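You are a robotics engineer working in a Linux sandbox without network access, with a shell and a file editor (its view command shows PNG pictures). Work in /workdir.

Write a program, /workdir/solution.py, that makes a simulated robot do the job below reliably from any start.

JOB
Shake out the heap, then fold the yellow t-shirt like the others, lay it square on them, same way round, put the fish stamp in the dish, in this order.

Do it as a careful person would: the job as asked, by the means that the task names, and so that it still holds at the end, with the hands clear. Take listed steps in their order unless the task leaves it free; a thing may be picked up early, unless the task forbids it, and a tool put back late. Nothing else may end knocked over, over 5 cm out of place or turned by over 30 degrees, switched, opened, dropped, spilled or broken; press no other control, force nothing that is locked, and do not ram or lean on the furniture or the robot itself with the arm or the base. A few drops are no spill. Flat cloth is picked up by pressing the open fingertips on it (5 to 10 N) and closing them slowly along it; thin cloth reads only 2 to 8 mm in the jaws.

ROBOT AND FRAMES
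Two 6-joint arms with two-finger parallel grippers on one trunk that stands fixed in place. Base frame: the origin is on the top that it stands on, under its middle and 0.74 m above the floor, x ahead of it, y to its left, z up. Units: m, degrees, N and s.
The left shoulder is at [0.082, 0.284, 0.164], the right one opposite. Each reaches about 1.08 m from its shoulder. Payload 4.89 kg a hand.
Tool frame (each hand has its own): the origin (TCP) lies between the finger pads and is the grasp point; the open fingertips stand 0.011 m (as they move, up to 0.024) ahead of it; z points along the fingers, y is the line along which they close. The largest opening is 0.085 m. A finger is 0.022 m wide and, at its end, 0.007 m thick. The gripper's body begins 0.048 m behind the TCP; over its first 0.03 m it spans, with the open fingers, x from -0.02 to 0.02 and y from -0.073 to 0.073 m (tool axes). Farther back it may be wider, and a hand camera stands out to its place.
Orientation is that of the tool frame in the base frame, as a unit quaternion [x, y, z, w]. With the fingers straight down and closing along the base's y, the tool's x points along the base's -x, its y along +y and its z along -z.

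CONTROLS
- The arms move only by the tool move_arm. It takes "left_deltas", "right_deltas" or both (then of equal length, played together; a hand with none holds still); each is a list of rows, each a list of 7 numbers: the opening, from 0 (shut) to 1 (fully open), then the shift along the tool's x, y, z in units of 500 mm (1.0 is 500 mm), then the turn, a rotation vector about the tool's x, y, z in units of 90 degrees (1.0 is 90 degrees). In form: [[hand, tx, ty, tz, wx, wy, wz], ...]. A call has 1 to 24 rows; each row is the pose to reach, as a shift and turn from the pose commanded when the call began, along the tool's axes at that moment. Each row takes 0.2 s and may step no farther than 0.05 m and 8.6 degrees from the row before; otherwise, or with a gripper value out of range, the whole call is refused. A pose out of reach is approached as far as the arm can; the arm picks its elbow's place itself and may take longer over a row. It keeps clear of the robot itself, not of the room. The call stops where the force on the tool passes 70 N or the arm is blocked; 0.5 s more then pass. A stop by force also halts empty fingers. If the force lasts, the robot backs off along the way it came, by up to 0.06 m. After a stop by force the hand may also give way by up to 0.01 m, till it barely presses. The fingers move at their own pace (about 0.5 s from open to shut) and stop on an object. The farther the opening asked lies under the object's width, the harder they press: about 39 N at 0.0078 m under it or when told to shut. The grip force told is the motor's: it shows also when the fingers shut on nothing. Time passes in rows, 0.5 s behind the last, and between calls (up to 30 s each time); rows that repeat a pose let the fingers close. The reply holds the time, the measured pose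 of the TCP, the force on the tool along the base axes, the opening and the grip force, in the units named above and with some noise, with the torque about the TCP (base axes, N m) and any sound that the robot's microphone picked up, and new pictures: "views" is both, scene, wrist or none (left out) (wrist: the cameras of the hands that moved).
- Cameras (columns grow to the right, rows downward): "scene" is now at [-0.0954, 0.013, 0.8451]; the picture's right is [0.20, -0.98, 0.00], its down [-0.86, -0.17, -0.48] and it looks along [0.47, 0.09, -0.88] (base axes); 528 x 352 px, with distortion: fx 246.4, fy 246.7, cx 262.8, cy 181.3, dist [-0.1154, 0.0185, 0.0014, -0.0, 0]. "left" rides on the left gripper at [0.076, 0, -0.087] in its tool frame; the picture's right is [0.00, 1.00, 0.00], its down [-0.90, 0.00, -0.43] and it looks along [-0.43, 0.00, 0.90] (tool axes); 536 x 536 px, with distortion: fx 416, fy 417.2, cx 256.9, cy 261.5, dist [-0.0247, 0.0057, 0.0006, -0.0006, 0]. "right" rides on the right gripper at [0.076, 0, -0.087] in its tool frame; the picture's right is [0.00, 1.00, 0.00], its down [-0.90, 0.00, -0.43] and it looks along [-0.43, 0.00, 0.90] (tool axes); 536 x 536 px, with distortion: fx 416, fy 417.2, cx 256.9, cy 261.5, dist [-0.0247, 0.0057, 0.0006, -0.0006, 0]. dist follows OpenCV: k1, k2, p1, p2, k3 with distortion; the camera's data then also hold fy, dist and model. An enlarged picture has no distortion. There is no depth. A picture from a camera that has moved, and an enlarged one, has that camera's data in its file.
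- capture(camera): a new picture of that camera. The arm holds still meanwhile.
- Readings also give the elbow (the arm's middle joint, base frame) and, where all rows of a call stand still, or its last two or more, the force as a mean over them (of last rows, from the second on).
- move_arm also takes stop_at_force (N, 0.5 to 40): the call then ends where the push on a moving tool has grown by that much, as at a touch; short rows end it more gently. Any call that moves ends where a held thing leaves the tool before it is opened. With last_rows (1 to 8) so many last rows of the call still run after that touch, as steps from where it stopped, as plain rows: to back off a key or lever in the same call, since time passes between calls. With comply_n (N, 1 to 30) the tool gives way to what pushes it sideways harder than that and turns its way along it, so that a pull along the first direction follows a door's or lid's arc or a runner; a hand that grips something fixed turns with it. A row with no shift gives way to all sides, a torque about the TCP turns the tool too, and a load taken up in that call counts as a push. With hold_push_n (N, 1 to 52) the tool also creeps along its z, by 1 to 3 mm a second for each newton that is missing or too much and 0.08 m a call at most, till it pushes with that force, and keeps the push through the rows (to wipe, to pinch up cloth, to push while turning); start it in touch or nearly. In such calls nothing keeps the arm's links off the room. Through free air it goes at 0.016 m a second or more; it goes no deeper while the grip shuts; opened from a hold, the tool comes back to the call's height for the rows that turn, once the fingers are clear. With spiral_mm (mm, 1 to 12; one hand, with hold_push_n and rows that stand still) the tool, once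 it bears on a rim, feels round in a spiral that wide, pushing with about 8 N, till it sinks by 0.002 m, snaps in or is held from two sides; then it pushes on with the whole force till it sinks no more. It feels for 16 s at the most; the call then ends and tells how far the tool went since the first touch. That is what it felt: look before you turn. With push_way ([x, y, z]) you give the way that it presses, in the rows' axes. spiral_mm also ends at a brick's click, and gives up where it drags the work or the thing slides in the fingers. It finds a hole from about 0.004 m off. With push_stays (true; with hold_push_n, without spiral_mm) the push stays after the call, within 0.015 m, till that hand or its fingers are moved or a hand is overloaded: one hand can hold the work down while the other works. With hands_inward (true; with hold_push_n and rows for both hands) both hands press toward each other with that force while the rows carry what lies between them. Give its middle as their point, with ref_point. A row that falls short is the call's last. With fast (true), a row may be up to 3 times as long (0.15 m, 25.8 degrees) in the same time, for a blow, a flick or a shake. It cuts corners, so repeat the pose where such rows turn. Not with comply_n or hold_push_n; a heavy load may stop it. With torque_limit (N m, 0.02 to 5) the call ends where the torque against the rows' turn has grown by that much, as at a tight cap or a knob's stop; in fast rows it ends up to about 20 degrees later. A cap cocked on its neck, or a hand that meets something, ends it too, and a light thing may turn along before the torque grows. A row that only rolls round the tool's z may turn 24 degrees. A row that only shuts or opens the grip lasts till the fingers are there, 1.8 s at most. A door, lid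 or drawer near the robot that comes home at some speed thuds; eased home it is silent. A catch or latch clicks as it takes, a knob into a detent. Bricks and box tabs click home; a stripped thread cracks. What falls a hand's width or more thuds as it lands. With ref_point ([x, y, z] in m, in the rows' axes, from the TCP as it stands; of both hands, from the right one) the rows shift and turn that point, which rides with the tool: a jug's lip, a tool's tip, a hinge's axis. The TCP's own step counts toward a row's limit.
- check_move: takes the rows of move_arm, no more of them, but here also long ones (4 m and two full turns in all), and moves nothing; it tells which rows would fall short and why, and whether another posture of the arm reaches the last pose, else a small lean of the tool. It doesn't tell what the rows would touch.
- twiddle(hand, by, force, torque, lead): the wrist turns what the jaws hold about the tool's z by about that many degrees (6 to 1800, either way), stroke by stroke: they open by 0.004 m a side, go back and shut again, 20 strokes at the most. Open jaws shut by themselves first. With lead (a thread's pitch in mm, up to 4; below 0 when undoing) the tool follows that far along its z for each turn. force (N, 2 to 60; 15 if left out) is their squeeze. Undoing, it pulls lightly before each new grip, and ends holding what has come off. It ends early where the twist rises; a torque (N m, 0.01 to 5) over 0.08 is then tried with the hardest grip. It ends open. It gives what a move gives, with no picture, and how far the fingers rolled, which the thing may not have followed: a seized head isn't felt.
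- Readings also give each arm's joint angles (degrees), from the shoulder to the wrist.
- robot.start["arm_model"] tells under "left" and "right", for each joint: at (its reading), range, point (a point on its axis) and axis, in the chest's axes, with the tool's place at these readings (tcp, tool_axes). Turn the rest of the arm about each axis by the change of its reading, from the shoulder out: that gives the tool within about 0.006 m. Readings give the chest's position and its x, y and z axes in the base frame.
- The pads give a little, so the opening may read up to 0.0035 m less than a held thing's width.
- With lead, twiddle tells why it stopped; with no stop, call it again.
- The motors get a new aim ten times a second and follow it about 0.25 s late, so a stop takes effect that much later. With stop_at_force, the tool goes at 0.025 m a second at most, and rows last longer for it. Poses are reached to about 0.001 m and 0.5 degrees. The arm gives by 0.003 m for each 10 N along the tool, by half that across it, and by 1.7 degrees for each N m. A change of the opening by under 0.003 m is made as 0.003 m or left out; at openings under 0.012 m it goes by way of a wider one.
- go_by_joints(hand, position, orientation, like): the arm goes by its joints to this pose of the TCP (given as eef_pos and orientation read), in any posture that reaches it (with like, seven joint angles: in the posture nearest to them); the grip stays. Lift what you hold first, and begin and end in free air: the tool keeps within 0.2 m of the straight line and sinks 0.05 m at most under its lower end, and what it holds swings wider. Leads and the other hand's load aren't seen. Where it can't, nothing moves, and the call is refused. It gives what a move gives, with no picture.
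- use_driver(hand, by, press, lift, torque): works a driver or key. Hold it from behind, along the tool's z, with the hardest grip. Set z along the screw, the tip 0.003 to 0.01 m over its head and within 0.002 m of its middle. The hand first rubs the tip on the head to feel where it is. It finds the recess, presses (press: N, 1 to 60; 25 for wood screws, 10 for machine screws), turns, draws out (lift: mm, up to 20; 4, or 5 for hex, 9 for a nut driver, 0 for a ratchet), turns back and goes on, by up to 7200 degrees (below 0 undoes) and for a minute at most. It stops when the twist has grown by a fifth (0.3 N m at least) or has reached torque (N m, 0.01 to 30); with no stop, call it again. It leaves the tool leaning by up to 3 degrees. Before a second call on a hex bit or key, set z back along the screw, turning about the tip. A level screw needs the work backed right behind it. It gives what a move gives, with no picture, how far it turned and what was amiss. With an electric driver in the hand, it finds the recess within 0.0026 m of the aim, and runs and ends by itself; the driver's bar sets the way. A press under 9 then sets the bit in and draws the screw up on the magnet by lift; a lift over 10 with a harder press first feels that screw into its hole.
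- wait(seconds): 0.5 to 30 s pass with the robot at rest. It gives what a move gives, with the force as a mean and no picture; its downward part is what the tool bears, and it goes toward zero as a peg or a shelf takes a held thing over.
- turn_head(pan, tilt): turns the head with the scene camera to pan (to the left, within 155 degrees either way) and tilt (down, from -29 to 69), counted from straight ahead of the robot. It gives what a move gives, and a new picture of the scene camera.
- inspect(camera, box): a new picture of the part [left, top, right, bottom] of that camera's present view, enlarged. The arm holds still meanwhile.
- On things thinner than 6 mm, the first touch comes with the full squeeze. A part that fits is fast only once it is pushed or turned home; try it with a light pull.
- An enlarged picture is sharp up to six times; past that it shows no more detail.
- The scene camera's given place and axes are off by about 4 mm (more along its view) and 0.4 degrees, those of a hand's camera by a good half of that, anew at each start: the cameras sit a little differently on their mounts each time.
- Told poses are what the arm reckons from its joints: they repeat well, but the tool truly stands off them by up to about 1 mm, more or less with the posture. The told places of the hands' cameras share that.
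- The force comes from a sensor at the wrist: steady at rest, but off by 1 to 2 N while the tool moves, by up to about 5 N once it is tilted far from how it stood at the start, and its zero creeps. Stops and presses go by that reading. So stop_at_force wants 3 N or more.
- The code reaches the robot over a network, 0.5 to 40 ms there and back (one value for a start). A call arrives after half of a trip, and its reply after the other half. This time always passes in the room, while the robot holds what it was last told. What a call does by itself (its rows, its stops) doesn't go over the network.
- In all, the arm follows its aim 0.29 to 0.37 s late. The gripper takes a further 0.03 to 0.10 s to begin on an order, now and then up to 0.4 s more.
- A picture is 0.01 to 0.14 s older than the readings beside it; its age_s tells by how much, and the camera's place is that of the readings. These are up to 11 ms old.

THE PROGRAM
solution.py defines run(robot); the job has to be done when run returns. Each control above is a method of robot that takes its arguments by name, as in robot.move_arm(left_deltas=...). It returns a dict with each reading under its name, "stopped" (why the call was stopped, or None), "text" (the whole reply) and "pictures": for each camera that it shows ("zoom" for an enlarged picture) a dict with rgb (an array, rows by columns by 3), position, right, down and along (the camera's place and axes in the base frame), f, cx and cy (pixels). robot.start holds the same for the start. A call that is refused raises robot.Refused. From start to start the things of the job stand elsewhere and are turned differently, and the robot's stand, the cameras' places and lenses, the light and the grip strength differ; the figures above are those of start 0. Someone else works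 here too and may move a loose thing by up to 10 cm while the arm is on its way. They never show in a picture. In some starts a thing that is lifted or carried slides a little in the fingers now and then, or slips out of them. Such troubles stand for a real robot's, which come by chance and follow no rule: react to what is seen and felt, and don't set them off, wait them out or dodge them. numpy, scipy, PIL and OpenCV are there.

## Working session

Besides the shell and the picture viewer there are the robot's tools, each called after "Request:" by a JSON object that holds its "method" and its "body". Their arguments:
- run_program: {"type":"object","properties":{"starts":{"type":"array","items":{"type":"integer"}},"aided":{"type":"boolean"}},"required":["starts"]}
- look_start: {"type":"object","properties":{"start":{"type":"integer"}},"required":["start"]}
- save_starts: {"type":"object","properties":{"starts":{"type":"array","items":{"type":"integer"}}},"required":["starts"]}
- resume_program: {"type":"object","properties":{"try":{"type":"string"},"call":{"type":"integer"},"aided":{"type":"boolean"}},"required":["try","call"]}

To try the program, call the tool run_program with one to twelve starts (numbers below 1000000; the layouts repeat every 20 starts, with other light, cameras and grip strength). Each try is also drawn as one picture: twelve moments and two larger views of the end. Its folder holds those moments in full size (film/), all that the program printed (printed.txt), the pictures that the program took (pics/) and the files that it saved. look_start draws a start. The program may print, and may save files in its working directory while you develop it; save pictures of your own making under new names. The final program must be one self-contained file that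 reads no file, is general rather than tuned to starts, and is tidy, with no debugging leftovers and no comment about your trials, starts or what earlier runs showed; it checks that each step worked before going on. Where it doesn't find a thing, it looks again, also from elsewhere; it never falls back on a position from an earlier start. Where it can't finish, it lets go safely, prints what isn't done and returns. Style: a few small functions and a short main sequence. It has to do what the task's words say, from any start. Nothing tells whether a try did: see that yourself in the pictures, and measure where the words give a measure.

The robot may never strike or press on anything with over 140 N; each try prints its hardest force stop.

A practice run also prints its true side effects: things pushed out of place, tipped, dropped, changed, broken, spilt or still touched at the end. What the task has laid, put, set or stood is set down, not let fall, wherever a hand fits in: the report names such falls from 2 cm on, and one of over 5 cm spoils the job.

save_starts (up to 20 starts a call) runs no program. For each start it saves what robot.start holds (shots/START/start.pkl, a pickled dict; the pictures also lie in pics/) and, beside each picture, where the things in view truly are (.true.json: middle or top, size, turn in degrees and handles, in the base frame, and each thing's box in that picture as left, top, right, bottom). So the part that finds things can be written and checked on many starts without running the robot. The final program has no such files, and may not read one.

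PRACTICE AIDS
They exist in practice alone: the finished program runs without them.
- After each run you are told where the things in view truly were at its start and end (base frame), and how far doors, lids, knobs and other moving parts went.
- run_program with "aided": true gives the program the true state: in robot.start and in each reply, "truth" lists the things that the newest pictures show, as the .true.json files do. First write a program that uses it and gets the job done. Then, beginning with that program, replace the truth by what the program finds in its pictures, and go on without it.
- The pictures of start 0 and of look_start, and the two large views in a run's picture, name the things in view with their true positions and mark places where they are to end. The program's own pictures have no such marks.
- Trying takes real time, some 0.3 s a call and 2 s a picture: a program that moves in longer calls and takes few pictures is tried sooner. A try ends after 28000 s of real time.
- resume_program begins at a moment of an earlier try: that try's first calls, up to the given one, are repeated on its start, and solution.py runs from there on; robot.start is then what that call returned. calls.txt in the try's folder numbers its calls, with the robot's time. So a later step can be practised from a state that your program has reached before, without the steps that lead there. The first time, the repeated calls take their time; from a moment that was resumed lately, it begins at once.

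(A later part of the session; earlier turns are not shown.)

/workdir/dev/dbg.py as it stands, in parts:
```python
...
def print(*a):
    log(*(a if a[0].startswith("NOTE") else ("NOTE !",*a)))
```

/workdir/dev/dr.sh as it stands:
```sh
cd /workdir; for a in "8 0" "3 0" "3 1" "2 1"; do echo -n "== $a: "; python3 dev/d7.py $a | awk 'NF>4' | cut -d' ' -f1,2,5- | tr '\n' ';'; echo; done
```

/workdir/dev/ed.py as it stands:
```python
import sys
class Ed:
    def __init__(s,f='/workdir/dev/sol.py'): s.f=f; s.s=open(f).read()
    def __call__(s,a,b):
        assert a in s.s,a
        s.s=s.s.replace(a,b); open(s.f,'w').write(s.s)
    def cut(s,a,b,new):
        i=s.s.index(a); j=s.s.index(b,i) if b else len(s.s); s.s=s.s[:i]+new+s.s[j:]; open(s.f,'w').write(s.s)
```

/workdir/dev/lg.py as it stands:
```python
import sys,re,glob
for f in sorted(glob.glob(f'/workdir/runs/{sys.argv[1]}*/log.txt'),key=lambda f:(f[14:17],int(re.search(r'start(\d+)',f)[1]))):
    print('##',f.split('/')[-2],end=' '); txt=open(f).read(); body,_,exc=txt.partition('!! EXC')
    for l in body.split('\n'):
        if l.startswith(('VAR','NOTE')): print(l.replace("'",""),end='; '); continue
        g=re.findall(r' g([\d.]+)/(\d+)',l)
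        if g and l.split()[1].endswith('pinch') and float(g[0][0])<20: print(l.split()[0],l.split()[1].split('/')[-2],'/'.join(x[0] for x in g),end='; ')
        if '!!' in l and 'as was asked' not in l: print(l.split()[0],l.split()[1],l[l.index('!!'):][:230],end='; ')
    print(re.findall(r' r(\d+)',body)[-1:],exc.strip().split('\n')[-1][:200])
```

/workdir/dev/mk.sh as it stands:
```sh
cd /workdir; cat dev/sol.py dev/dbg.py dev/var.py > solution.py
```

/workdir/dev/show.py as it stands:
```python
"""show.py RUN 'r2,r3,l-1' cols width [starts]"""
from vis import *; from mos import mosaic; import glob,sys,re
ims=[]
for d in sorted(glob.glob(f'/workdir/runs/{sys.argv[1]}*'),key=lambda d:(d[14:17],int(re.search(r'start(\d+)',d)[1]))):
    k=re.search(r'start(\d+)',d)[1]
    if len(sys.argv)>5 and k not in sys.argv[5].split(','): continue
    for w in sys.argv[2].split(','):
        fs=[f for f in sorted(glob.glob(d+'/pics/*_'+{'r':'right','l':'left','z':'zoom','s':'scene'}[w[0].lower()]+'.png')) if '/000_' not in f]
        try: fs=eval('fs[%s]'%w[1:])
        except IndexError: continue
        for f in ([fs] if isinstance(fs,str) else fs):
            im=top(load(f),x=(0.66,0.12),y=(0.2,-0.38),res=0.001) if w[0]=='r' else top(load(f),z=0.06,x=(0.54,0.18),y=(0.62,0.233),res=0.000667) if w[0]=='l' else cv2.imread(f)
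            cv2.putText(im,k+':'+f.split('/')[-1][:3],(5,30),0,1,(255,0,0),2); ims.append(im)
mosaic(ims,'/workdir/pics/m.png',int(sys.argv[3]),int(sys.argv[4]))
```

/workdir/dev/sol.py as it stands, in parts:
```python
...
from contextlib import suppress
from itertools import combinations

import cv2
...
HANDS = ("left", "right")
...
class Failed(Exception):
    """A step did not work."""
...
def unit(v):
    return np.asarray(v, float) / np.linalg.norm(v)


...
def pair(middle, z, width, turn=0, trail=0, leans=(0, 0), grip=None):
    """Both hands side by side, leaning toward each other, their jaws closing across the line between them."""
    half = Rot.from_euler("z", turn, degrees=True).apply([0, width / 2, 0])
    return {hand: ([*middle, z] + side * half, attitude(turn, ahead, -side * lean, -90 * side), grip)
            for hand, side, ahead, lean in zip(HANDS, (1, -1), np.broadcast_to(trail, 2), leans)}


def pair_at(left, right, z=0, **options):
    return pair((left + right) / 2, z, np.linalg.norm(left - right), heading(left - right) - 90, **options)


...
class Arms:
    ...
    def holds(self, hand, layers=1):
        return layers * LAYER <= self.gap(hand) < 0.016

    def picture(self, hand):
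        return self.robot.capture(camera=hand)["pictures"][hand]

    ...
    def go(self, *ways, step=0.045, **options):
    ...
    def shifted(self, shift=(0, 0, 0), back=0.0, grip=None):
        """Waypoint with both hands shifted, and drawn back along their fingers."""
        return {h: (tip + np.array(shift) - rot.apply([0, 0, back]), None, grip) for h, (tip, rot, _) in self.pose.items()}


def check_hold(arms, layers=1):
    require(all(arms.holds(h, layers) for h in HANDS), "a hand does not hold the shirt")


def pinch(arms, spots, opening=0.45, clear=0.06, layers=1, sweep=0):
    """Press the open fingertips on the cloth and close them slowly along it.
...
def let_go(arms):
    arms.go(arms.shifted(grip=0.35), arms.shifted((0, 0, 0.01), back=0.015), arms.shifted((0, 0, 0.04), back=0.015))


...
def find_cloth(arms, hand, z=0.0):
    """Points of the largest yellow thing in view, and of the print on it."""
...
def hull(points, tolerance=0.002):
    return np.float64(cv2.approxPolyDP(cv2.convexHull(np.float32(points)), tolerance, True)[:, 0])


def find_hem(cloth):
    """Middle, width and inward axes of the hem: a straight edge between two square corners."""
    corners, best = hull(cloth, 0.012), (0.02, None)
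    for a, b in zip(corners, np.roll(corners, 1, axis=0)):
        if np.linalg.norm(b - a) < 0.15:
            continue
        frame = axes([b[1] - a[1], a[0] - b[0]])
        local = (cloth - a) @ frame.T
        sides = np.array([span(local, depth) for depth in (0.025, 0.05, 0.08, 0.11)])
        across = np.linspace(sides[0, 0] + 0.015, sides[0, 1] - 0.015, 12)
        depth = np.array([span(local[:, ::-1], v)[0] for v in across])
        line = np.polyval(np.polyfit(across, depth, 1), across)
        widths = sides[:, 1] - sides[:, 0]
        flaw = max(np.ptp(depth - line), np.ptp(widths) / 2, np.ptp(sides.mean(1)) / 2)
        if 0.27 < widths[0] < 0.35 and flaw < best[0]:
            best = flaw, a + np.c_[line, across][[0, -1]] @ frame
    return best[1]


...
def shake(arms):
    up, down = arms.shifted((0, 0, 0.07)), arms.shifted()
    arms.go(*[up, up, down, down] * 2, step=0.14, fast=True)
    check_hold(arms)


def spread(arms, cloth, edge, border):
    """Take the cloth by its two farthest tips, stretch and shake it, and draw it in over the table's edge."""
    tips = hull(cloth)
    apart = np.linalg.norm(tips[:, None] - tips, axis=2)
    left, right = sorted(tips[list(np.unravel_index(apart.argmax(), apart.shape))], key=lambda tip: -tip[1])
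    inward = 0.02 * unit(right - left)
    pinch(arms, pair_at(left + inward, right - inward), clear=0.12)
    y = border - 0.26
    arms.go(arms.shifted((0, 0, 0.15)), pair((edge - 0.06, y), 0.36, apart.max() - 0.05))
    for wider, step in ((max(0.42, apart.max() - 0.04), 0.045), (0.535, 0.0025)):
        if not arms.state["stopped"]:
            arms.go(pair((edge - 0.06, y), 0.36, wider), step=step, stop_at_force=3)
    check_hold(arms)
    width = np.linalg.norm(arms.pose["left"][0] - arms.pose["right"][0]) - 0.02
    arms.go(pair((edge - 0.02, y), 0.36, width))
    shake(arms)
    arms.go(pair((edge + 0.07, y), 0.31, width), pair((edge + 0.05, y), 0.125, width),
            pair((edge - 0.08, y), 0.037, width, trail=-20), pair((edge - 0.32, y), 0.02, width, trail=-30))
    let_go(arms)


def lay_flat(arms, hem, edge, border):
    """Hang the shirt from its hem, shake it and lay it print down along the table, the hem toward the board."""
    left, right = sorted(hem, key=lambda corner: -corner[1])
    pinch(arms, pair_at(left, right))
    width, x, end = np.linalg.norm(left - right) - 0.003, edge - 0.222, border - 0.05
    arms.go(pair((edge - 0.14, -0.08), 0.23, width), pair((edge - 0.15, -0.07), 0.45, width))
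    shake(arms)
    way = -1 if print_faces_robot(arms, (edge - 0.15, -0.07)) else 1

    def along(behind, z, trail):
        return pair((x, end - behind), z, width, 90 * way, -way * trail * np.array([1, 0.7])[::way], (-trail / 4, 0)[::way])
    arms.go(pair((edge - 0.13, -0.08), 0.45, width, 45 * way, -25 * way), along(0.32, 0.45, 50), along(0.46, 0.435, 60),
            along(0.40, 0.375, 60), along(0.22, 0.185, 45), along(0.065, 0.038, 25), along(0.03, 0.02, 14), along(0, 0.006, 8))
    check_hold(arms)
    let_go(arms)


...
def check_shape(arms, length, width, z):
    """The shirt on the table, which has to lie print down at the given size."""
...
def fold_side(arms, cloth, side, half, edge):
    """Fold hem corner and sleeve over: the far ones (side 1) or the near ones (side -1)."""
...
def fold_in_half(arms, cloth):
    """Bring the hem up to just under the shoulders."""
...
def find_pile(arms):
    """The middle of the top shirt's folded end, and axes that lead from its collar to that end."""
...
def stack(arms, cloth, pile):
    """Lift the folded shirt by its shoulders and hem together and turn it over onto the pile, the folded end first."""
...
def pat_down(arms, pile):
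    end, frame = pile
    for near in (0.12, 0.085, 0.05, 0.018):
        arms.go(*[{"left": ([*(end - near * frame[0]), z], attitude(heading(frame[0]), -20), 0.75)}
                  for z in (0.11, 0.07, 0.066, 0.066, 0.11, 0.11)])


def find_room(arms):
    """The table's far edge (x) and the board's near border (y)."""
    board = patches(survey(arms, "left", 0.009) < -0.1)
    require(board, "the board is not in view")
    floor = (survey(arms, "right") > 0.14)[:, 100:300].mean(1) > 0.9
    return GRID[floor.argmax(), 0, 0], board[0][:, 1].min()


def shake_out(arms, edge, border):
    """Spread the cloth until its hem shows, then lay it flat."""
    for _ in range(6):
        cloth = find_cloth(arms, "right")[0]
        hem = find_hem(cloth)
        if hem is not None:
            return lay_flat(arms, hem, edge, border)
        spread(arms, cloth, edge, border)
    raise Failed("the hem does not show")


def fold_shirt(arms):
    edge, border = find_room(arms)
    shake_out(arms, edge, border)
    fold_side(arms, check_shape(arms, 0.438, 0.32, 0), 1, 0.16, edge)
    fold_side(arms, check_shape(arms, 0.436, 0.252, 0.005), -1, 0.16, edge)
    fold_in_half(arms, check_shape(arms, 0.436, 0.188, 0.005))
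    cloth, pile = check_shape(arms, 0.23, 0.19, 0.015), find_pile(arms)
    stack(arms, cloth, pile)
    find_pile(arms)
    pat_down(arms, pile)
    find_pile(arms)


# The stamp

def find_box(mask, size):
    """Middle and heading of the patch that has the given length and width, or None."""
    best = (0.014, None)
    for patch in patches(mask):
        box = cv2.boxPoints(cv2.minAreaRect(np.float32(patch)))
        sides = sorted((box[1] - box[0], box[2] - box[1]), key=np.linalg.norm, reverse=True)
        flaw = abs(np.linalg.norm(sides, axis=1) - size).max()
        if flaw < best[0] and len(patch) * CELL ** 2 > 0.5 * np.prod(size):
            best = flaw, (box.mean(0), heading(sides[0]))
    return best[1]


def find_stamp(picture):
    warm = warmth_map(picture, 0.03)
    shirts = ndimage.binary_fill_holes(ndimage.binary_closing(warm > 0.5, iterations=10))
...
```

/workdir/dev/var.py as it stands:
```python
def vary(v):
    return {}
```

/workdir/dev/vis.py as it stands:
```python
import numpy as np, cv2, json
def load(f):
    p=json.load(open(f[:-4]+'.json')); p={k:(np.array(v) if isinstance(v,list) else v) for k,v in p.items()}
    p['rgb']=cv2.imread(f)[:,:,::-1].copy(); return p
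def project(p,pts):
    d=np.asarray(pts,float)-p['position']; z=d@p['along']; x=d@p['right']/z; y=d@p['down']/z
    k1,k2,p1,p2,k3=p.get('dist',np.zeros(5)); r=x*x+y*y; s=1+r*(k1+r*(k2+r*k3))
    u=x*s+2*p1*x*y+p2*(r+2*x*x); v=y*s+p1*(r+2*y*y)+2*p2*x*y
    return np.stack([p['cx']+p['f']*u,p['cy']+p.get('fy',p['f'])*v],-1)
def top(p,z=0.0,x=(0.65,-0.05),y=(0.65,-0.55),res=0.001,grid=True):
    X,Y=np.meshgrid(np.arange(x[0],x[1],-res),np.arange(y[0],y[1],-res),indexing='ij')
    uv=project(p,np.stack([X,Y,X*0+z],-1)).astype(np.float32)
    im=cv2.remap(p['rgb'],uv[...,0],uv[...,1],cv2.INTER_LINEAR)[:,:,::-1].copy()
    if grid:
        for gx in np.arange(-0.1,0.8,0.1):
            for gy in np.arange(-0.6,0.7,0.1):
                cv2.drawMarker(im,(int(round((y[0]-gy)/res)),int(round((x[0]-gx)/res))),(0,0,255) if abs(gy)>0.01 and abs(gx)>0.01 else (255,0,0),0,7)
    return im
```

```bash
cd /workdir/dev; python3 - <<'E'
from ed import *
rep=Ed()
rep('from itertools import combinations\n','')
rep('''    def picture(self, hand):''','''    def apart(self):
        return np.linalg.norm(np.subtract(self.pose["left"][0], self.pose["right"][0]))

    def picture(self, hand):''')
rep('''def find_hem(cloth):''','''def farthest_tips(cloth):
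    tips = hull(cloth)
    apart = np.linalg.norm(tips[:, None] - tips, axis=2)
    return tips[list(np.unravel_index(apart.argmax(), apart.shape))]


def neighbouring_tips(cloth):
    """The ends of the side that is most nearly as long as a hem or a side seam."""
    tips = hull(cloth, 0.02)
    return min(zip(tips, np.roll(tips, 1, axis=0)), key=lambda ends: abs(np.linalg.norm(ends[0] - ends[1]) - 0.32))


def find_hem(cloth):''')
rep('"""Middle, width and inward axes of the hem: a straight edge between two square corners."""','"""Two points near the ends of the hem, a straight edge between two square corners, or None."""')
rep.cut('def spread','def lay_flat','''def left_first(points):
    return sorted(points, key=lambda point: -point @ [0.42, 0.9])


def spread(arms, tips, edge, border):
    """Take the cloth by two tips, stretch and shake it, and draw it in over the table's edge."""
    left, right = left_first(tips)
    inward, apart, y = 0.02 * unit(right - left), np.linalg.norm(right - left) - 0.04, border - 0.26
    pinch(arms, pair_at(left + inward, right - inward), clear=0.12)
    arms.go(arms.shifted((0, 0, 0.15)), pair((edge - 0.06, y), 0.36, apart - 0.01))
    for wider, step in ((max(0.42, apart), 0.045), (0.535, 0.0025)):
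        if not arms.state["stopped"]:
            arms.go(pair((edge - 0.06, y), 0.36, wider), step=step, stop_at_force=3)
    check_hold(arms)
    width = arms.apart() - 0.02
    arms.go(pair((edge - 0.02, y), 0.36, width))
    shake(arms)
    arms.go(pair((edge + 0.07, y), 0.31, width), pair((edge + 0.05, y), 0.125, width),
            pair((edge - 0.08, y), 0.037, width, trail=-20), pair((edge - 0.44 + width / 4, y), 0.02, width, trail=-30))
    let_go(arms)


''')
rep('sorted(hem, key=lambda corner: -corner[1])','left_first(hem)')
rep.cut('def shake_out','# The stamp','''def shake_out(arms, edge, border):
    """Spread the cloth until its hem shows, then lay it flat."""
    for choose in [farthest_tips, neighbouring_tips] * 5:
        cloth = find_cloth(arms, "right")[0]
        hem = find_hem(cloth)
        if hem is not None and hem[:, 0].max() < edge - 0.005:
            return lay_flat(arms, hem, edge, border)
        spread(arms, choose(cloth[(cloth[:, 0] < edge) & (cloth[:, 1] < border - 0.01)]), edge, border)
    raise Failed("the hem does not show")


def put_back(arms, edge, border):
    """Lay what the hands still carry on the free table, and let go."""
    height = arms.pose["left"][0][2]
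    if height > 0.05 and any(arms.holds(h) for h in HANDS):
        width, y = min(arms.apart(), 0.4), border - 0.26
        arms.go(arms.shifted((0, 0, max(0.25 - height, 0))), pair((edge - 0.12, y), 0.42, width),
                pair((edge - 0.3, y), 0.02, width, trail=-30))
    let_go(arms)


def fold_shirt(arms):
    edge, border = find_room(arms)
    for _ in range(4):
        try:
            shake_out(arms, edge, border)
            fold_side(arms, check_shape(arms, 0.438, 0.32, 0), 1, 0.16, edge)
            fold_side(arms, check_shape(arms, 0.436, 0.252, 0.005), -1, 0.16, edge)
            fold_in_half(arms, check_shape(arms, 0.436, 0.188, 0.005))
            cloth, pile = check_shape(arms, 0.23, 0.19, 0.015), find_pile(arms)
            stack(arms, cloth, pile)
            find_pile(arms)
            pat_down(arms, pile)
            find_pile(arms)
            return
        except Failed as why:
            print(f"Starting the shirt again: {why}.")
            put_back(arms, edge, border)
    raise Failed("the shirt is not folded")


''')
E
sh dr.sh; sh mk.sh
```

```text
== 8 0: 20 lay_flat j6 0.032@17;22 let_go wall 0.034@2;30 pinch wall 0.034@4;37 pinch j6 0.023@15;38 pinch j6 0.023@0;39 pinch j6 0.026@0;40 pinch j6 0.026@0;41 pinch j6 0.026@0;42 fold_over j6 0.030@0;53 pat_down arms 0.034@11;
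== 3 0: 20 lay_flat j6 0.022@17;30 pinch wall 0.019@3;37 pinch j6 0.030@15;38 pinch j6 0.030@0;39 pinch j6 0.033@0;40 pinch j6 0.033@0;41 pinch j6 0.033@0;44 pinch reach 0.023@1;45 pinch reach 0.033@0;53 pat_down arms 0.034@11;
== 3 1: 21 lay_flat j6 0.030@11;22 let_go j6 0.030@1;30 pinch wall 0.019@3;37 pinch j6 0.030@15;38 pinch j6 0.030@0;39 pinch j6 0.033@0;40 pinch j6 0.033@0;41 pinch j6 0.033@0;44 pinch reach 0.023@1;45 pinch reach 0.033@0;53 pat_down arms 0.034@11;
== 2 1: 21 lay_flat j6 0.026@11;22 let_go j6 0.025@1;30 pinch wall 0.032@2;37 pinch j6 0.025@15;38 pinch j6 0.025@0;39 pinch j6 0.029@0;40 pinch j6 0.029@0;41 pinch j6 0.029@0;42 fold_over j6 0.032@0;53 pat_down arms 0.034@11;
```

Request:
{"method": "run_program", "body": {"starts": [100,101,102,103,104,105,106,107,108,109,110,111], "aided": true}}

```text
start 100: the program ran to its end; ended at 194 s after 79 calls; force stops 0; side effects: none; picture: runs/022_start100/film.png
truly, at the start (base frame, m): yellow t-shirt middle [0.433, -0.096, 0.032], its own corners (two of the hem, then the upper outer ends) [[0.354, -0.1, 0.001], [0.426, -0.091, 0.001], [0.482, -0.194, 0.001], [0.378, -0.019, 0.001]], the middle of its top edge [0.517, -0.118, 0.005], 21% lying open; fish stamp middle [0.276, 0.21, 0.023], turned 90.0 degrees; dish top [0.416, 0.21, 0.013], turned 90.0 degrees; folded yellow t-shirt middle [0.371, 0.415, 0.04], turned 91.0 degrees; folded yellow t-shirt middle [0.361, 0.411, 0.019], turned 89.0 degrees; shirt board middle [0.366, 0.345, 0.005], turned 90.0 degrees; dish middle [0.416, 0.21, 0.017], turned 90.0 degrees
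truly, at the end (base frame, m): yellow t-shirt middle [0.387, 0.419, 0.064], its own corners (two of the hem, then the upper outer ends) [[0.285, 0.389, 0.069], [0.299, 0.449, 0.068], [0.394, 0.437, 0.073], [0.399, 0.406, 0.066]], the middle of its top edge [0.293, 0.423, 0.061], 27% lying open; fish stamp middle [0.416, 0.212, 0.027], turned 180.0 degrees; dish top [0.416, 0.21, 0.013], turned 90.0 degrees; dish middle [0.416, 0.21, 0.017], turned 90.0 degrees; shirt board middle [0.366, 0.345, 0.005], turned 90.0 degrees; folded yellow t-shirt middle [0.371, 0.415, 0.04], turned 91.0 degrees; folded yellow t-shirt middle [0.361, 0.411, 0.019], turned 89.0 degrees

start 101: the program ran to its end; ended at 194 s after 81 calls; force stops 0; side effects: none; picture: runs/022_start101/film.png
truly, at the start (base frame, m): yellow t-shirt middle [0.433, -0.096, 0.032], its own corners (two of the hem, then the upper outer ends) [[0.354, -0.1, 0.001], [0.426, -0.091, 0.001], [0.482, -0.194, 0.001], [0.378, -0.019, 0.001]], the middle of its top edge [0.517, -0.118, 0.005], 21% lying open; fish stamp middle [0.272, 0.213, 0.023], turned 94.0 degrees; dish top [0.412, 0.222, 0.013], turned 94.0 degrees; folded yellow t-shirt middle [0.353, 0.423, 0.04], turned 95.0 degrees; folded yellow t-shirt middle [0.341, 0.416, 0.019], turned 93.0 degrees; shirt board middle [0.353, 0.354, 0.005], turned 94.0 degrees; dish middle [0.412, 0.222, 0.017], turned 94.0 degrees
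truly, at the end (base frame, m): yellow t-shirt middle [0.362, 0.43, 0.064], its own corners (two of the hem, then the upper outer ends) [[0.274, 0.391, 0.072], [0.265, 0.46, 0.062], [0.364, 0.463, 0.066], [0.341, 0.442, 0.058]], the middle of its top edge [0.262, 0.425, 0.058], 26% lying open; fish stamp middle [0.413, 0.224, 0.027], turned -177.0 degrees; dish top [0.412, 0.222, 0.013], turned 94.0 degrees; dish middle [0.412, 0.222, 0.017], turned 94.0 degrees; shirt board middle [0.353, 0.354, 0.005], turned 94.0 degrees; folded yellow t-shirt middle [0.353, 0.423, 0.04], turned 95.0 degrees; folded yellow t-shirt middle [0.341, 0.416, 0.019], turned 93.0 degrees

start 102: the program ran to its end; ended at 199 s after 81 calls; force stops 0; side effects: none; picture: runs/022_start102/film.png
truly, at the start (base frame, m): yellow t-shirt middle [0.427, -0.114, 0.032], its own corners (two of the hem, then the upper outer ends) [[0.506, -0.11, 0.001], [0.434, -0.119, 0.001], [0.378, -0.016, 0.001], [0.482, -0.191, 0.001]], the middle of its top edge [0.343, -0.092, 0.005], 20% lying open; fish stamp middle [0.265, 0.221, 0.023], turned 96.0 degrees; dish top [0.404, 0.235, 0.013], turned 96.0 degrees; dish middle [0.404, 0.235, 0.017], turned 96.0 degrees
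truly, at the end (base frame, m): yellow t-shirt middle [0.349, 0.441, 0.063], its own corners (two of the hem, then the upper outer ends) [[0.271, 0.402, 0.058], [0.25, 0.465, 0.062], [0.31, 0.496, 0.062], [0.324, 0.441, 0.064]], the middle of its top edge [0.245, 0.434, 0.057], 29% lying open; fish stamp middle [0.407, 0.234, 0.027], turned -174.0 degrees; dish top [0.404, 0.235, 0.013], turned 96.0 degrees; dish middle [0.404, 0.235, 0.017], turned 96.0 degrees; shirt board middle [0.341, 0.364, 0.005], turned 96.0 degrees; folded yellow t-shirt middle [0.339, 0.434, 0.04], turned 97.0 degrees; folded yellow t-shirt middle [0.327, 0.425, 0.019], turned 94.0 degrees

start 103: the program ran to its end; ended at 200 s after 79 calls; force stops 0; side effects: none; picture: runs/022_start103/film.png
truly, at the start (base frame, m): yellow t-shirt middle [0.427, -0.114, 0.032], its own corners (two of the hem, then the upper outer ends) [[0.506, -0.11, 0.001], [0.434, -0.119, 0.001], [0.378, -0.016, 0.001], [0.482, -0.191, 0.001]], the middle of its top edge [0.343, -0.092, 0.005], 20% lying open; fish stamp middle [0.211, 0.265, 0.023], turned 72.0 degrees; dish top [0.344, 0.221, 0.013], turned 72.0 degrees; dish middle [0.344, 0.221, 0.017], turned 72.0 degrees; folded yellow t-shirt middle [0.365, 0.43, 0.04], turned 73.0 degrees; shirt board middle [0.339, 0.365, 0.005], turned 72.0 degrees; folded yellow t-shirt middle [0.356, 0.428, 0.019], turned 70.0 degrees
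truly, at the end (base frame, m): yellow t-shirt middle [0.378, 0.432, 0.063], its own corners (two of the hem, then the upper outer ends) [[0.284, 0.405, 0.06], [0.308, 0.494, 0.056], [0.361, 0.511, 0.066], [0.351, 0.458, 0.064]], the middle of its top edge [0.266, 0.454, 0.052], 30% lying open; fish stamp middle [0.345, 0.223, 0.027], turned 162.0 degrees; dish top [0.344, 0.221, 0.013], turned 72.0 degrees; dish middle [0.344, 0.221, 0.017], turned 72.0 degrees; shirt board middle [0.339, 0.365, 0.005], turned 72.0 degrees; folded yellow t-shirt middle [0.365, 0.43, 0.04], turned 73.0 degrees; folded yellow t-shirt middle [0.356, 0.428, 0.019], turned 70.0 degrees

start 104: the program ran to its end; ended at 315 s after 114 calls; force stops 0; side effects: none; picture: runs/022_start104/film.png
truly, at the start (base frame, m): yellow t-shirt middle [0.433, -0.096, 0.032], its own corners (two of the hem, then the upper outer ends) [[0.354, -0.1, 0.001], [0.426, -0.091, 0.001], [0.482, -0.194, 0.001], [0.378, -0.019, 0.001]], the middle of its top edge [0.517, -0.118, 0.005], 21% lying open; fish stamp middle [0.25, 0.221, 0.023], turned 88.0 degrees; dish top [0.39, 0.215, 0.013], turned 88.0 degrees; folded yellow t-shirt middle [0.353, 0.422, 0.04], turned 89.0 degrees; dish middle [0.39, 0.215, 0.017], turned 88.0 degrees; folded yellow t-shirt middle [0.343, 0.42, 0.019], turned 86.0 degrees; shirt board middle [0.345, 0.352, 0.005], turned 88.0 degrees
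truly, at the end (base frame, m): yellow t-shirt middle [0.378, -0.083, 0.003], its own corners (two of the hem, then the upper outer ends) [[0.179, -0.261, 0.013], [0.484, -0.33, 0.004], [0.595, -0.027, -0.058], [0.18, 0.058, 0.028]], the middle of its top edge [0.411, 0.096, 0.002], 90% lying open; fish stamp middle [0.25, 0.221, 0.023], turned 88.0 degrees; dish top [0.39, 0.215, 0.013], turned 88.0 degrees; dish middle [0.39, 0.215, 0.017], turned 88.0 degrees

start 105: the program ran to its end; ended at 200 s after 80 calls; force stops 0; side effects: none; picture: runs/022_start105/film.png
truly, at the start (base frame, m): yellow t-shirt middle [0.433, -0.096, 0.032], its own corners (two of the hem, then the upper outer ends) [[0.354, -0.1, 0.001], [0.426, -0.091, 0.001], [0.482, -0.194, 0.001], [0.378, -0.019, 0.001]], the middle of its top edge [0.517, -0.118, 0.005], 21% lying open; fish stamp middle [0.272, 0.241, 0.023], turned 86.0 degrees; dish top [0.412, 0.231, 0.013], turned 86.0 degrees; folded yellow t-shirt middle [0.381, 0.438, 0.04], turned 87.0 degrees; dish middle [0.412, 0.231, 0.017], turned 86.0 degrees; folded yellow t-shirt middle [0.371, 0.438, 0.019], turned 85.0 degrees; shirt board middle [0.371, 0.369, 0.005], turned 86.0 degrees
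truly, at the end (base frame, m): yellow t-shirt middle [0.394, 0.455, 0.062], its own corners (two of the hem, then the upper outer ends) [[0.296, 0.418, 0.059], [0.306, 0.501, 0.066], [0.401, 0.519, 0.06], [0.375, 0.475, 0.056]], the middle of its top edge [0.301, 0.462, 0.059], 28% lying open; fish stamp middle [0.411, 0.233, 0.027], turned 176.0 degrees; dish top [0.412, 0.231, 0.013], turned 86.0 degrees; dish middle [0.412, 0.231, 0.017], turned 86.0 degrees; shirt board middle [0.371, 0.369, 0.005], turned 86.0 degrees; folded yellow t-shirt middle [0.381, 0.438, 0.04], turned 87.0 degrees; folded yellow t-shirt middle [0.371, 0.438, 0.019], turned 85.0 degrees

start 106: the program ran to its end; ended at 201 s after 81 calls; force stops 0; side effects: none; picture: runs/022_start106/film.png
truly, at the start (base frame, m): yellow t-shirt middle [0.427, -0.114, 0.032], its own corners (two of the hem, then the upper outer ends) [[0.506, -0.11, 0.001], [0.434, -0.119, 0.001], [0.378, -0.016, 0.001], [0.482, -0.191, 0.001]], the middle of its top edge [0.343, -0.092, 0.005], 20% lying open; fish stamp middle [0.261, 0.236, 0.023], turned 83.0 degrees; dish top [0.4, 0.219, 0.013], turned 83.0 degrees; dish middle [0.4, 0.219, 0.017], turned 83.0 degrees; folded yellow t-shirt middle [0.381, 0.427, 0.04], turned 84.0 degrees; shirt board middle [0.367, 0.359, 0.005], turned 83.0 degrees; folded yellow t-shirt middle [0.371, 0.43, 0.019], turned 81.0 degrees
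truly, at the end (base frame, m): yellow t-shirt middle [0.4, 0.423, 0.063], its own corners (two of the hem, then the upper outer ends) [[0.291, 0.413, 0.068], [0.305, 0.468, 0.072], [0.373, 0.496, 0.062], [0.415, 0.446, 0.065]], the middle of its top edge [0.299, 0.437, 0.066], 28% lying open; fish stamp middle [0.401, 0.218, 0.027], turned 173.0 degrees; dish top [0.4, 0.219, 0.013], turned 83.0 degrees; dish middle [0.4, 0.219, 0.017], turned 83.0 degrees; shirt board middle [0.367, 0.359, 0.005], turned 83.0 degrees; folded yellow t-shirt middle [0.381, 0.427, 0.04], turned 84.0 degrees; folded yellow t-shirt middle [0.371, 0.43, 0.019], turned 81.0 degrees

start 107: the program ran to its end; ended at 393 s after 143 calls; force stops 0; side effects: none; picture: runs/022_start107/film.png
truly, at the start (base frame, m): yellow t-shirt middle [0.427, -0.114, 0.032], its own corners (two of the hem, then the upper outer ends) [[0.506, -0.11, 0.001], [0.434, -0.119, 0.001], [0.378, -0.016, 0.001], [0.482, -0.191, 0.001]], the middle of its top edge [0.343, -0.092, 0.005], 20% lying open; fish stamp middle [0.266, 0.211, 0.023], turned 95.0 degrees; dish top [0.405, 0.223, 0.013], turned 95.0 degrees; dish middle [0.405, 0.223, 0.017], turned 95.0 degrees; shirt board middle [0.344, 0.354, 0.005], turned 95.0 degrees; folded yellow t-shirt middle [0.343, 0.423, 0.04], turned 96.0 degrees; folded yellow t-shirt middle [0.331, 0.415, 0.019], turned 94.0 degrees
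truly, at the end (base frame, m): yellow t-shirt middle [0.359, -0.109, 0.007], its own corners (two of the hem, then the upper outer ends) [[0.231, 0.119, 0.012], [0.458, 0.067, 0.008], [0.496, -0.207, 0.006], [0.248, -0.242, 0.012]], the middle of its top edge [0.378, -0.297, 0.006], 81% lying open; fish stamp middle [0.266, 0.211, 0.023], turned 95.0 degrees; dish top [0.405, 0.223, 0.013], turned 95.0 degrees; folded yellow t-shirt middle [0.343, 0.423, 0.04], turned 96.0 degrees

start 108: the program ran to its end; ended at 191 s after 79 calls; force stops 0; side effects: none; picture: runs/022_start108/film.png
truly, at the start (base frame, m): yellow t-shirt middle [0.433, -0.096, 0.032], its own corners (two of the hem, then the upper outer ends) [[0.354, -0.1, 0.001], [0.426, -0.091, 0.001], [0.482, -0.194, 0.001], [0.378, -0.019, 0.001]], the middle of its top edge [0.517, -0.118, 0.005], 21% lying open; fish stamp middle [0.308, 0.229, 0.023], turned 89.0 degrees; dish top [0.448, 0.227, 0.013], turned 89.0 degrees; folded yellow t-shirt middle [0.406, 0.432, 0.04], turned 90.0 degrees; folded yellow t-shirt middle [0.396, 0.429, 0.019], turned 88.0 degrees; shirt board middle [0.4, 0.363, 0.005], turned 89.0 degrees; dish middle [0.448, 0.227, 0.017], turned 89.0 degrees
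truly, at the end (base frame, m): yellow t-shirt middle [0.412, 0.432, 0.064], its own corners (two of the hem, then the upper outer ends) [[0.318, 0.397, 0.071], [0.333, 0.468, 0.064], [0.433, 0.453, 0.063], [0.39, 0.445, 0.059]], the middle of its top edge [0.358, 0.435, 0.075], 26% lying open; fish stamp middle [0.449, 0.226, 0.027], turned 180.0 degrees; dish top [0.448, 0.227, 0.013], turned 89.0 degrees; dish middle [0.448, 0.227, 0.017], turned 89.0 degrees; shirt board middle [0.4, 0.363, 0.005], turned 89.0 degrees; folded yellow t-shirt middle [0.406, 0.432, 0.04], turned 90.0 degrees; folded yellow t-shirt middle [0.396, 0.429, 0.019], turned 88.0 degrees

start 109: the program ran to its end; ended at 193 s after 78 calls; force stops 0; side effects: none; picture: runs/022_start109/film.png
truly, at the start (base frame, m): yellow t-shirt middle [0.427, -0.114, 0.032], its own corners (two of the hem, then the upper outer ends) [[0.506, -0.11, 0.001], [0.434, -0.119, 0.001], [0.378, -0.016, 0.001], [0.482, -0.191, 0.001]], the middle of its top edge [0.343, -0.092, 0.005], 20% lying open; fish stamp middle [0.265, 0.252, 0.023], turned 82.0 degrees; dish top [0.404, 0.232, 0.013], turned 82.0 degrees; dish middle [0.404, 0.232, 0.017], turned 82.0 degrees; shirt board middle [0.373, 0.373, 0.005], turned 82.0 degrees; folded yellow t-shirt middle [0.388, 0.441, 0.04], turned 83.0 degrees; folded yellow t-shirt middle [0.378, 0.445, 0.019], turned 81.0 degrees
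truly, at the end (base frame, m): yellow t-shirt middle [0.407, 0.446, 0.065], its own corners (two of the hem, then the upper outer ends) [[0.309, 0.429, 0.065], [0.331, 0.48, 0.059], [0.413, 0.453, 0.065], [0.369, 0.464, 0.065]], the middle of its top edge [0.305, 0.456, 0.069], 26% lying open; fish stamp middle [0.41, 0.237, 0.027], turned 172.0 degrees; dish top [0.404, 0.233, 0.013], turned 82.0 degrees; dish middle [0.404, 0.233, 0.017], turned 82.0 degrees; shirt board middle [0.373, 0.373, 0.005], turned 82.0 degrees; folded yellow t-shirt middle [0.388, 0.441, 0.04], turned 83.0 degrees; folded yellow t-shirt middle [0.378, 0.445, 0.019], turned 81.0 degrees

start 110: the program ran to its end; ended at 194 s after 78 calls; force stops 0; side effects: none; picture: runs/022_start110/film.png
truly, at the start (base frame, m): yellow t-shirt middle [0.433, -0.096, 0.032], its own corners (two of the hem, then the upper outer ends) [[0.354, -0.1, 0.001], [0.426, -0.091, 0.001], [0.482, -0.194, 0.001], [0.378, -0.019, 0.001]], the middle of its top edge [0.517, -0.118, 0.005], 21% lying open; fish stamp middle [0.267, 0.206, 0.023], turned 91.0 degrees; dish top [0.407, 0.209, 0.013], turned 91.0 degrees; folded yellow t-shirt middle [0.358, 0.413, 0.04], turned 92.0 degrees; dish middle [0.407, 0.209, 0.017], turned 91.0 degrees; folded yellow t-shirt middle [0.347, 0.407, 0.019], turned 90.0 degrees; shirt board middle [0.354, 0.343, 0.005], turned 91.0 degrees
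truly, at the end (base frame, m): yellow t-shirt middle [0.366, 0.423, 0.065], its own corners (two of the hem, then the upper outer ends) [[0.275, 0.39, 0.06], [0.285, 0.446, 0.062], [0.37, 0.446, 0.061], [0.361, 0.408, 0.057]], the middle of its top edge [0.278, 0.431, 0.056], 25% lying open; fish stamp middle [0.406, 0.21, 0.027], turned -179.0 degrees; dish top [0.407, 0.209, 0.013], turned 91.0 degrees; dish middle [0.407, 0.209, 0.017], turned 91.0 degrees; shirt board middle [0.354, 0.343, 0.005], turned 91.0 degrees; folded yellow t-shirt middle [0.358, 0.413, 0.04], turned 92.0 degrees; folded yellow t-shirt middle [0.347, 0.407, 0.019], turned 90.0 degrees

start 111: the program ran to its end; ended at 181 s after 73 calls; force stops 0; side effects: none; picture: runs/022_start111/film.png
truly, at the start (base frame, m): yellow t-shirt middle [0.433, -0.096, 0.032], its own corners (two of the hem, then the upper outer ends) [[0.354, -0.1, 0.001], [0.426, -0.091, 0.001], [0.482, -0.194, 0.001], [0.378, -0.019, 0.001]], the middle of its top edge [0.517, -0.118, 0.005], 21% lying open; fish stamp middle [0.265, 0.202, 0.023], turned 93.0 degrees; dish top [0.405, 0.209, 0.013], turned 93.0 degrees; folded yellow t-shirt middle [0.35, 0.411, 0.04], turned 94.0 degrees; folded yellow t-shirt middle [0.338, 0.405, 0.019], turned 92.0 degrees; dish middle [0.405, 0.209, 0.017], turned 93.0 degrees; shirt board middle [0.348, 0.342, 0.005], turned 93.0 degrees
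truly, at the end (base frame, m): yellow t-shirt middle [0.354, 0.418, 0.065], its own corners (two of the hem, then the upper outer ends) [[0.257, 0.362, 0.063], [0.269, 0.432, 0.061], [0.35, 0.463, 0.07], [0.343, 0.424, 0.064]], the middle of its top edge [0.263, 0.412, 0.058], 26% lying open; fish stamp middle [0.404, 0.209, 0.027], turned -178.0 degrees; dish top [0.405, 0.209, 0.013], turned 93.0 degrees; dish middle [0.405, 0.209, 0.017], turned 93.0 degrees; shirt board middle [0.348, 0.342, 0.005], turned 93.0 degrees; folded yellow t-shirt middle [0.35, 0.411, 0.04], turned 94.0 degrees; folded yellow t-shirt middle [0.338, 0.405, 0.019], turned 92.0 degrees
```

```bash
cd /workdir; python3 dev/lg.py 022; python3 dev/show.py 022 'l3' 4 350
```

```text
## 022_start100 VAR -1 {}; 6 spread 6.8/3.0; 7 spread 4.6/3.0; 18 lay_flat 2.3/7.2; 19 lay_flat 2.3/2.7; 20 lay_flat 2.3/2.3; NOTE [0.449 0.326 0.326]; 31 fold_over 2.3/2.3; NOTE [0.456 0.256 0.246]; 37 fold_over 1.9/2.7; NOTE [0.447 0.188 0.181 0.205]; 43 fold_over 3.0/2.3; 44 fold_over 3.0/1.9; NOTE [0.229 0.197 0.193 0.2  ]; 51 stack 6.8/7.2; 52 stack 6.8/6.8; 53 stack 6.5/6.8; 54 stack 6.5/6.8; NOTE lift 0.053 0.0061 0.0049; NOTE end 0.0053 0.0046; ['1682'] 
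## 022_start101 VAR -1 {}; 6 spread 7.2/3.3; 7 spread 4.5/3.3; 18 lay_flat 3.6/2.1; 19 lay_flat 3.6/2.1; 20 lay_flat 3.6/2.1; 21 lay_flat 2.4/2.1; NOTE [0.439 0.318 0.318]; 32 fold_over 2.1/2.4; NOTE [0.446 0.257 0.251]; 38 fold_over 2.4/6.3; 39 fold_over 2.4/3.3; NOTE [0.436 0.192 0.184 0.202]; 46 fold_over 4.5/2.4; 47 fold_over 3.9/2.4; 48 fold_over 3.9/2.4; 49 fold_over 3.3/2.4; NOTE [0.231 0.194 0.192 0.196]; 56 stack 7.2/6.3; NOTE lift 0.053 0.0069 0.006; NOTE end 0.0063 0.006; ['1754'] 
## 022_start102 VAR -1 {}; 6 spread 7.1/7.7; 7 spread 3.6/3.6; 18 lay_flat 2.7/2.0; 19 lay_flat 2.4/2.0; NOTE [0.437 0.314 0.308]; 31 fold_over 6.5/6.5; 32 fold_over 2.4/2.4; 33 fold_over 2.4/2.0; NOTE [0.445 0.252 0.254]; 39 fold_over 2.4/2.4; 40 fold_over 2.4/2.0; NOTE [0.437 0.192 0.19  0.204]; 46 fold_over 6.5/4.8; 47 fold_over 4.1/4.4; 48 fold_over 4.1/4.4; 49 fold_over 4.1/4.4; NOTE [0.225 0.199 0.201 0.204]; 56 stack 9.5/7.7; NOTE lift 0.052 0.0083 0.0053; NOTE end 0.0083 0.0048; ['1709'] 
## 022_start103 VAR -1 {}; 6 spread 4.0/7.2; 7 spread 3.6/4.7; 8 spread 3.6/4.7; 9 spread 3.6/4.7; 20 lay_flat 6.5/2.1; 21 lay_flat 2.1/2.1; NOTE [0.441 0.312 0.306]; 33 fold_over 2.5/6.8; 34 fold_over 2.5/3.6; NOTE [0.444 0.262 0.254]; 40 fold_over 2.1/2.5; NOTE [0.436 0.2   0.188 0.208]; 46 fold_over 2.1/4.4; 47 fold_over 2.1/2.5; NOTE [0.232 0.196 0.205 0.206]; 54 stack 7.6/6.5; NOTE lift 0.053 0.0068 0.0061; NOTE end 0.0068 0.0051; ['1702'] 
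## 022_start104 VAR -1 {}; 6 spread 6.5/2.4; 7 spread 4.3/2.4; 18 lay_flat 3.6/1.9; 19 lay_flat 2.4/1.9; NOTE [0.437 0.32  0.32 ]; 30 fold_over 2.4/2.4; NOTE [0.447 0.253 0.244]; 36 fold_over 2.4/6.0; 37 fold_over 2.4/3.2; NOTE [0.438 0.19  0.18  0.203]; 44 fold_over 4.8/3.6; 45 fold_over 4.8/2.9; 46 fold_over 4.8/2.9; 47 fold_over 4.8/2.9; NOTE [0.226 0.196 0.19  0.199]; 54 stack 7.6/7.9; 55 stack 4.0/6.0; 58 stack 4.0/6.0; 61 stack 6.5/6.0; 62 stack 4.3/6.0; NOTE ! Starting the shirt again: the cloth does not come into the fingers.; 68 spread 7.6/4.0; 69 spread 4.0/4.0; 79 spread 3.6/7.6; 80 spread 3.6/4.0; 90 spread 3.6/6.7; 101 spread 4.3/2.4; 102 spread 4.3/2.4; 103 spread 4.3/2.4; 104 spread 4.3/2.4; 113 shake_out/lay_flat/pinch !! None ['left hand out of reach, approached as far as the arm can: row 21 (row 21: the arm would meet the other arm; short by 0.025 m and 6.0 degrees)']; NOTE ! Starting the shirt again: a pose was out of reach.; 114 put_back/let_go !! None ['right hand out of reach, approached as far as the arm can: row 2 (row 2: the arm would meet the other arm; short by 0.006 m and 0.0 degrees)']; ['2589'] <run_path>.Failed: a pose was out of reach
## 022_start105 VAR -1 {}; 6 spread 6.0/3.9; 7 spread 3.9/2.4; 18 lay_flat 3.9/3.9; 19 lay_flat 2.4/3.6; 20 lay_flat 2.4/2.4; NOTE [0.439 0.319 0.317]; 31 fold_over 6.0/7.5; 32 fold_over 2.7/3.3; 33 fold_over 2.7/3.6; 34 fold_over 2.7/3.6; NOTE [0.447 0.253 0.245]; 40 fold_over 2.4/5.1; 41 fold_over 2.4/2.1; NOTE [0.437 0.194 0.185 0.203]; 47 fold_over 6.0/5.1; 48 fold_over 3.9/3.3; NOTE [0.223 0.197 0.199 0.204]; 55 stack 8.4/5.7; NOTE lift 0.047 0.0081 0.0039; NOTE end 0.0075 0.0036; ['1739'] 
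## 022_start106 VAR -1 {}; 6 spread 5.3/6.1; 7 spread 4.8/4.0; 8 spread 4.8/4.0; 9 spread 4.8/4.0; 20 lay_flat 6.7/1.7; 21 lay_flat 2.1/1.7; 22 lay_flat 1.7/1.7; NOTE [0.435 0.312 0.31 ]; 34 fold_over 5.3/2.3; 35 fold_over 2.3/2.3; NOTE [0.443 0.258 0.254]; 41 fold_over 6.3/7.1; 42 fold_over 3.6/2.7; NOTE [0.432 0.18  0.178 0.195]; 48 fold_over 5.3/7.6; 49 fold_over 3.6/5.7; NOTE [0.215 0.19  0.184 0.193]; 56 stack 6.1/9.2; NOTE lift 0.046 0.0057 0.0067; NOTE end 0.0053 0.0063; ['1712'] 
## 022_start107 VAR -1 {}; 6 spread 2.7/6.3; 7 spread 2.7/3.6; 18 lay_flat 2.1/1.5; NOTE [0.435 0.316 0.308]; 30 fold_over 2.1/2.1; NOTE [0.446 0.258 0.253]; 36 fold_over 3.3/1.5; NOTE [0.433 0.196 0.187 0.205]; 42 fold_over 4.8/4.5; 43 fold_over 4.8/4.5; 44 fold_over 4.5/4.5; 45 fold_over 4.5/4.5; NOTE [0.222 0.195 0.201 0.208]; 52 stack 8.4/4.8; 53 stack 8.4/2.4; 54 stack 8.4/25.5; 55 stack 8.4/59.7; 56 stack 8.4/7.2; 57 stack 8.4/4.5; 58 stack 8.4/25.5; 59 stack 8.4/69.6; 60 stack 8.4/4.5; 61 stack 8.4/26.1; NOTE ! Starting the shirt again: the cloth does not come into the fingers.; 66 spread 7.2/7.5; 67 spread 3.9/5.7; 77 lay_flat 4.8/12.9; 78 lay_flat 2.4/12.9; NOTE [0.326 0.317 0.312]; NOTE ! Starting the shirt again: the shirt does not lie straight.; 92 spread 2.4/4.8; 93 spread 2.4/4.8; 94 spread 2.4/4.8; 95 spread 2.4/4.5; 106 spread 2.1/3.9; 107 spread 2.1/2.7; 117 lay_flat 1.5/2.4; 118 lay_flat 1.5/1.5; NOTE [0.41  0.3   0.278]; NOTE ! Starting the shirt again: the shirt does not lie straight.; 132 lay_flat 2.1/2.4; NOTE [0.43  0.297 0.282]; NOTE ! Starting the shirt again: the shirt does not lie straight.; ['2771'] <run_path>.Failed: the shirt is not folded
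## 022_start108 VAR -1 {}; 6 spread 6.4/5.3; 7 spread 4.8/5.3; 8 spread 4.8/5.3; 9 spread 4.8/5.3; 20 lay_flat 2.4/6.8; 21 lay_flat 2.4/2.9; 22 lay_flat 2.4/2.4; NOTE [0.442 0.32  0.322]; 33 fold_over 2.4/2.4; NOTE [0.452 0.256 0.252]; 39 fold_over 2.4/6.4; 40 fold_over 2.4/3.5; NOTE [0.438 0.188 0.182 0.202]; 46 fold_over 6.4/6.4; 47 fold_over 3.5/4.0; NOTE [0.226 0.194 0.194 0.196]; 54 stack 8.4/8.4; NOTE lift 0.053 0.0077 0.0073; NOTE end 0.0073 0.0073; ['1637'] 
## 022_start109 VAR -1 {}; 6 spread 3.2/6.4; 7 spread 3.2/4.4; 18 lay_flat 5.6/7.6; 19 lay_flat 2.0/2.0; 20 lay_flat 2.0/1.6; NOTE [0.437 0.318 0.314]; 32 fold_over 2.4/2.8; NOTE [0.444 0.262 0.254]; 38 fold_over 6.8/6.4; 39 fold_over 2.8/2.8; NOTE [0.436 0.192 0.186 0.206]; 45 fold_over 2.8/6.8; 46 fold_over 2.8/2.8; NOTE [0.227 0.198 0.196 0.205]; 53 stack 8.0/6.0; NOTE lift 0.053 0.0068 0.0056; NOTE end 0.0064 0.0052; ['1689'] 
## 022_start110 VAR -1 {}; 6 spread 8.5/3.2; 7 spread 4.4/3.2; 18 lay_flat 2.3/2.0; NOTE [0.44 0.32 0.32]; 29 fold_over 2.3/7.2; 30 fold_over 2.3/3.6; NOTE [0.449 0.252 0.248]; 36 fold_over 2.3/7.2; 37 fold_over 2.3/2.9; NOTE [0.436 0.186 0.178 0.195]; 43 fold_over 6.8/6.0; 44 fold_over 3.2/5.6; 45 fold_over 3.2/6.0; 46 fold_over 3.2/6.0; NOTE [0.228 0.189 0.187 0.193]; 53 stack 9.6/7.5; NOTE lift 0.053 0.0092 0.006; NOTE end 0.0081 0.0056; ['1756'] 
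## 022_start111 VAR -1 {}; 6 spread 6.7/3.5; 7 spread 4.9/3.5; 18 lay_flat 2.4/2.4; NOTE [0.443 0.322 0.324]; 29 fold_over 2.4/2.4; NOTE [0.449 0.256 0.25 ]; 35 fold_over 1.9/2.4; NOTE [0.439 0.189 0.182 0.199]; 41 fold_over 3.2/3.2; NOTE [0.225 0.193 0.191 0.196]; 48 stack 7.6/6.5; NOTE lift 0.052 0.0073 0.0059; NOTE end 0.0067 0.0051; ['1623'] 
```

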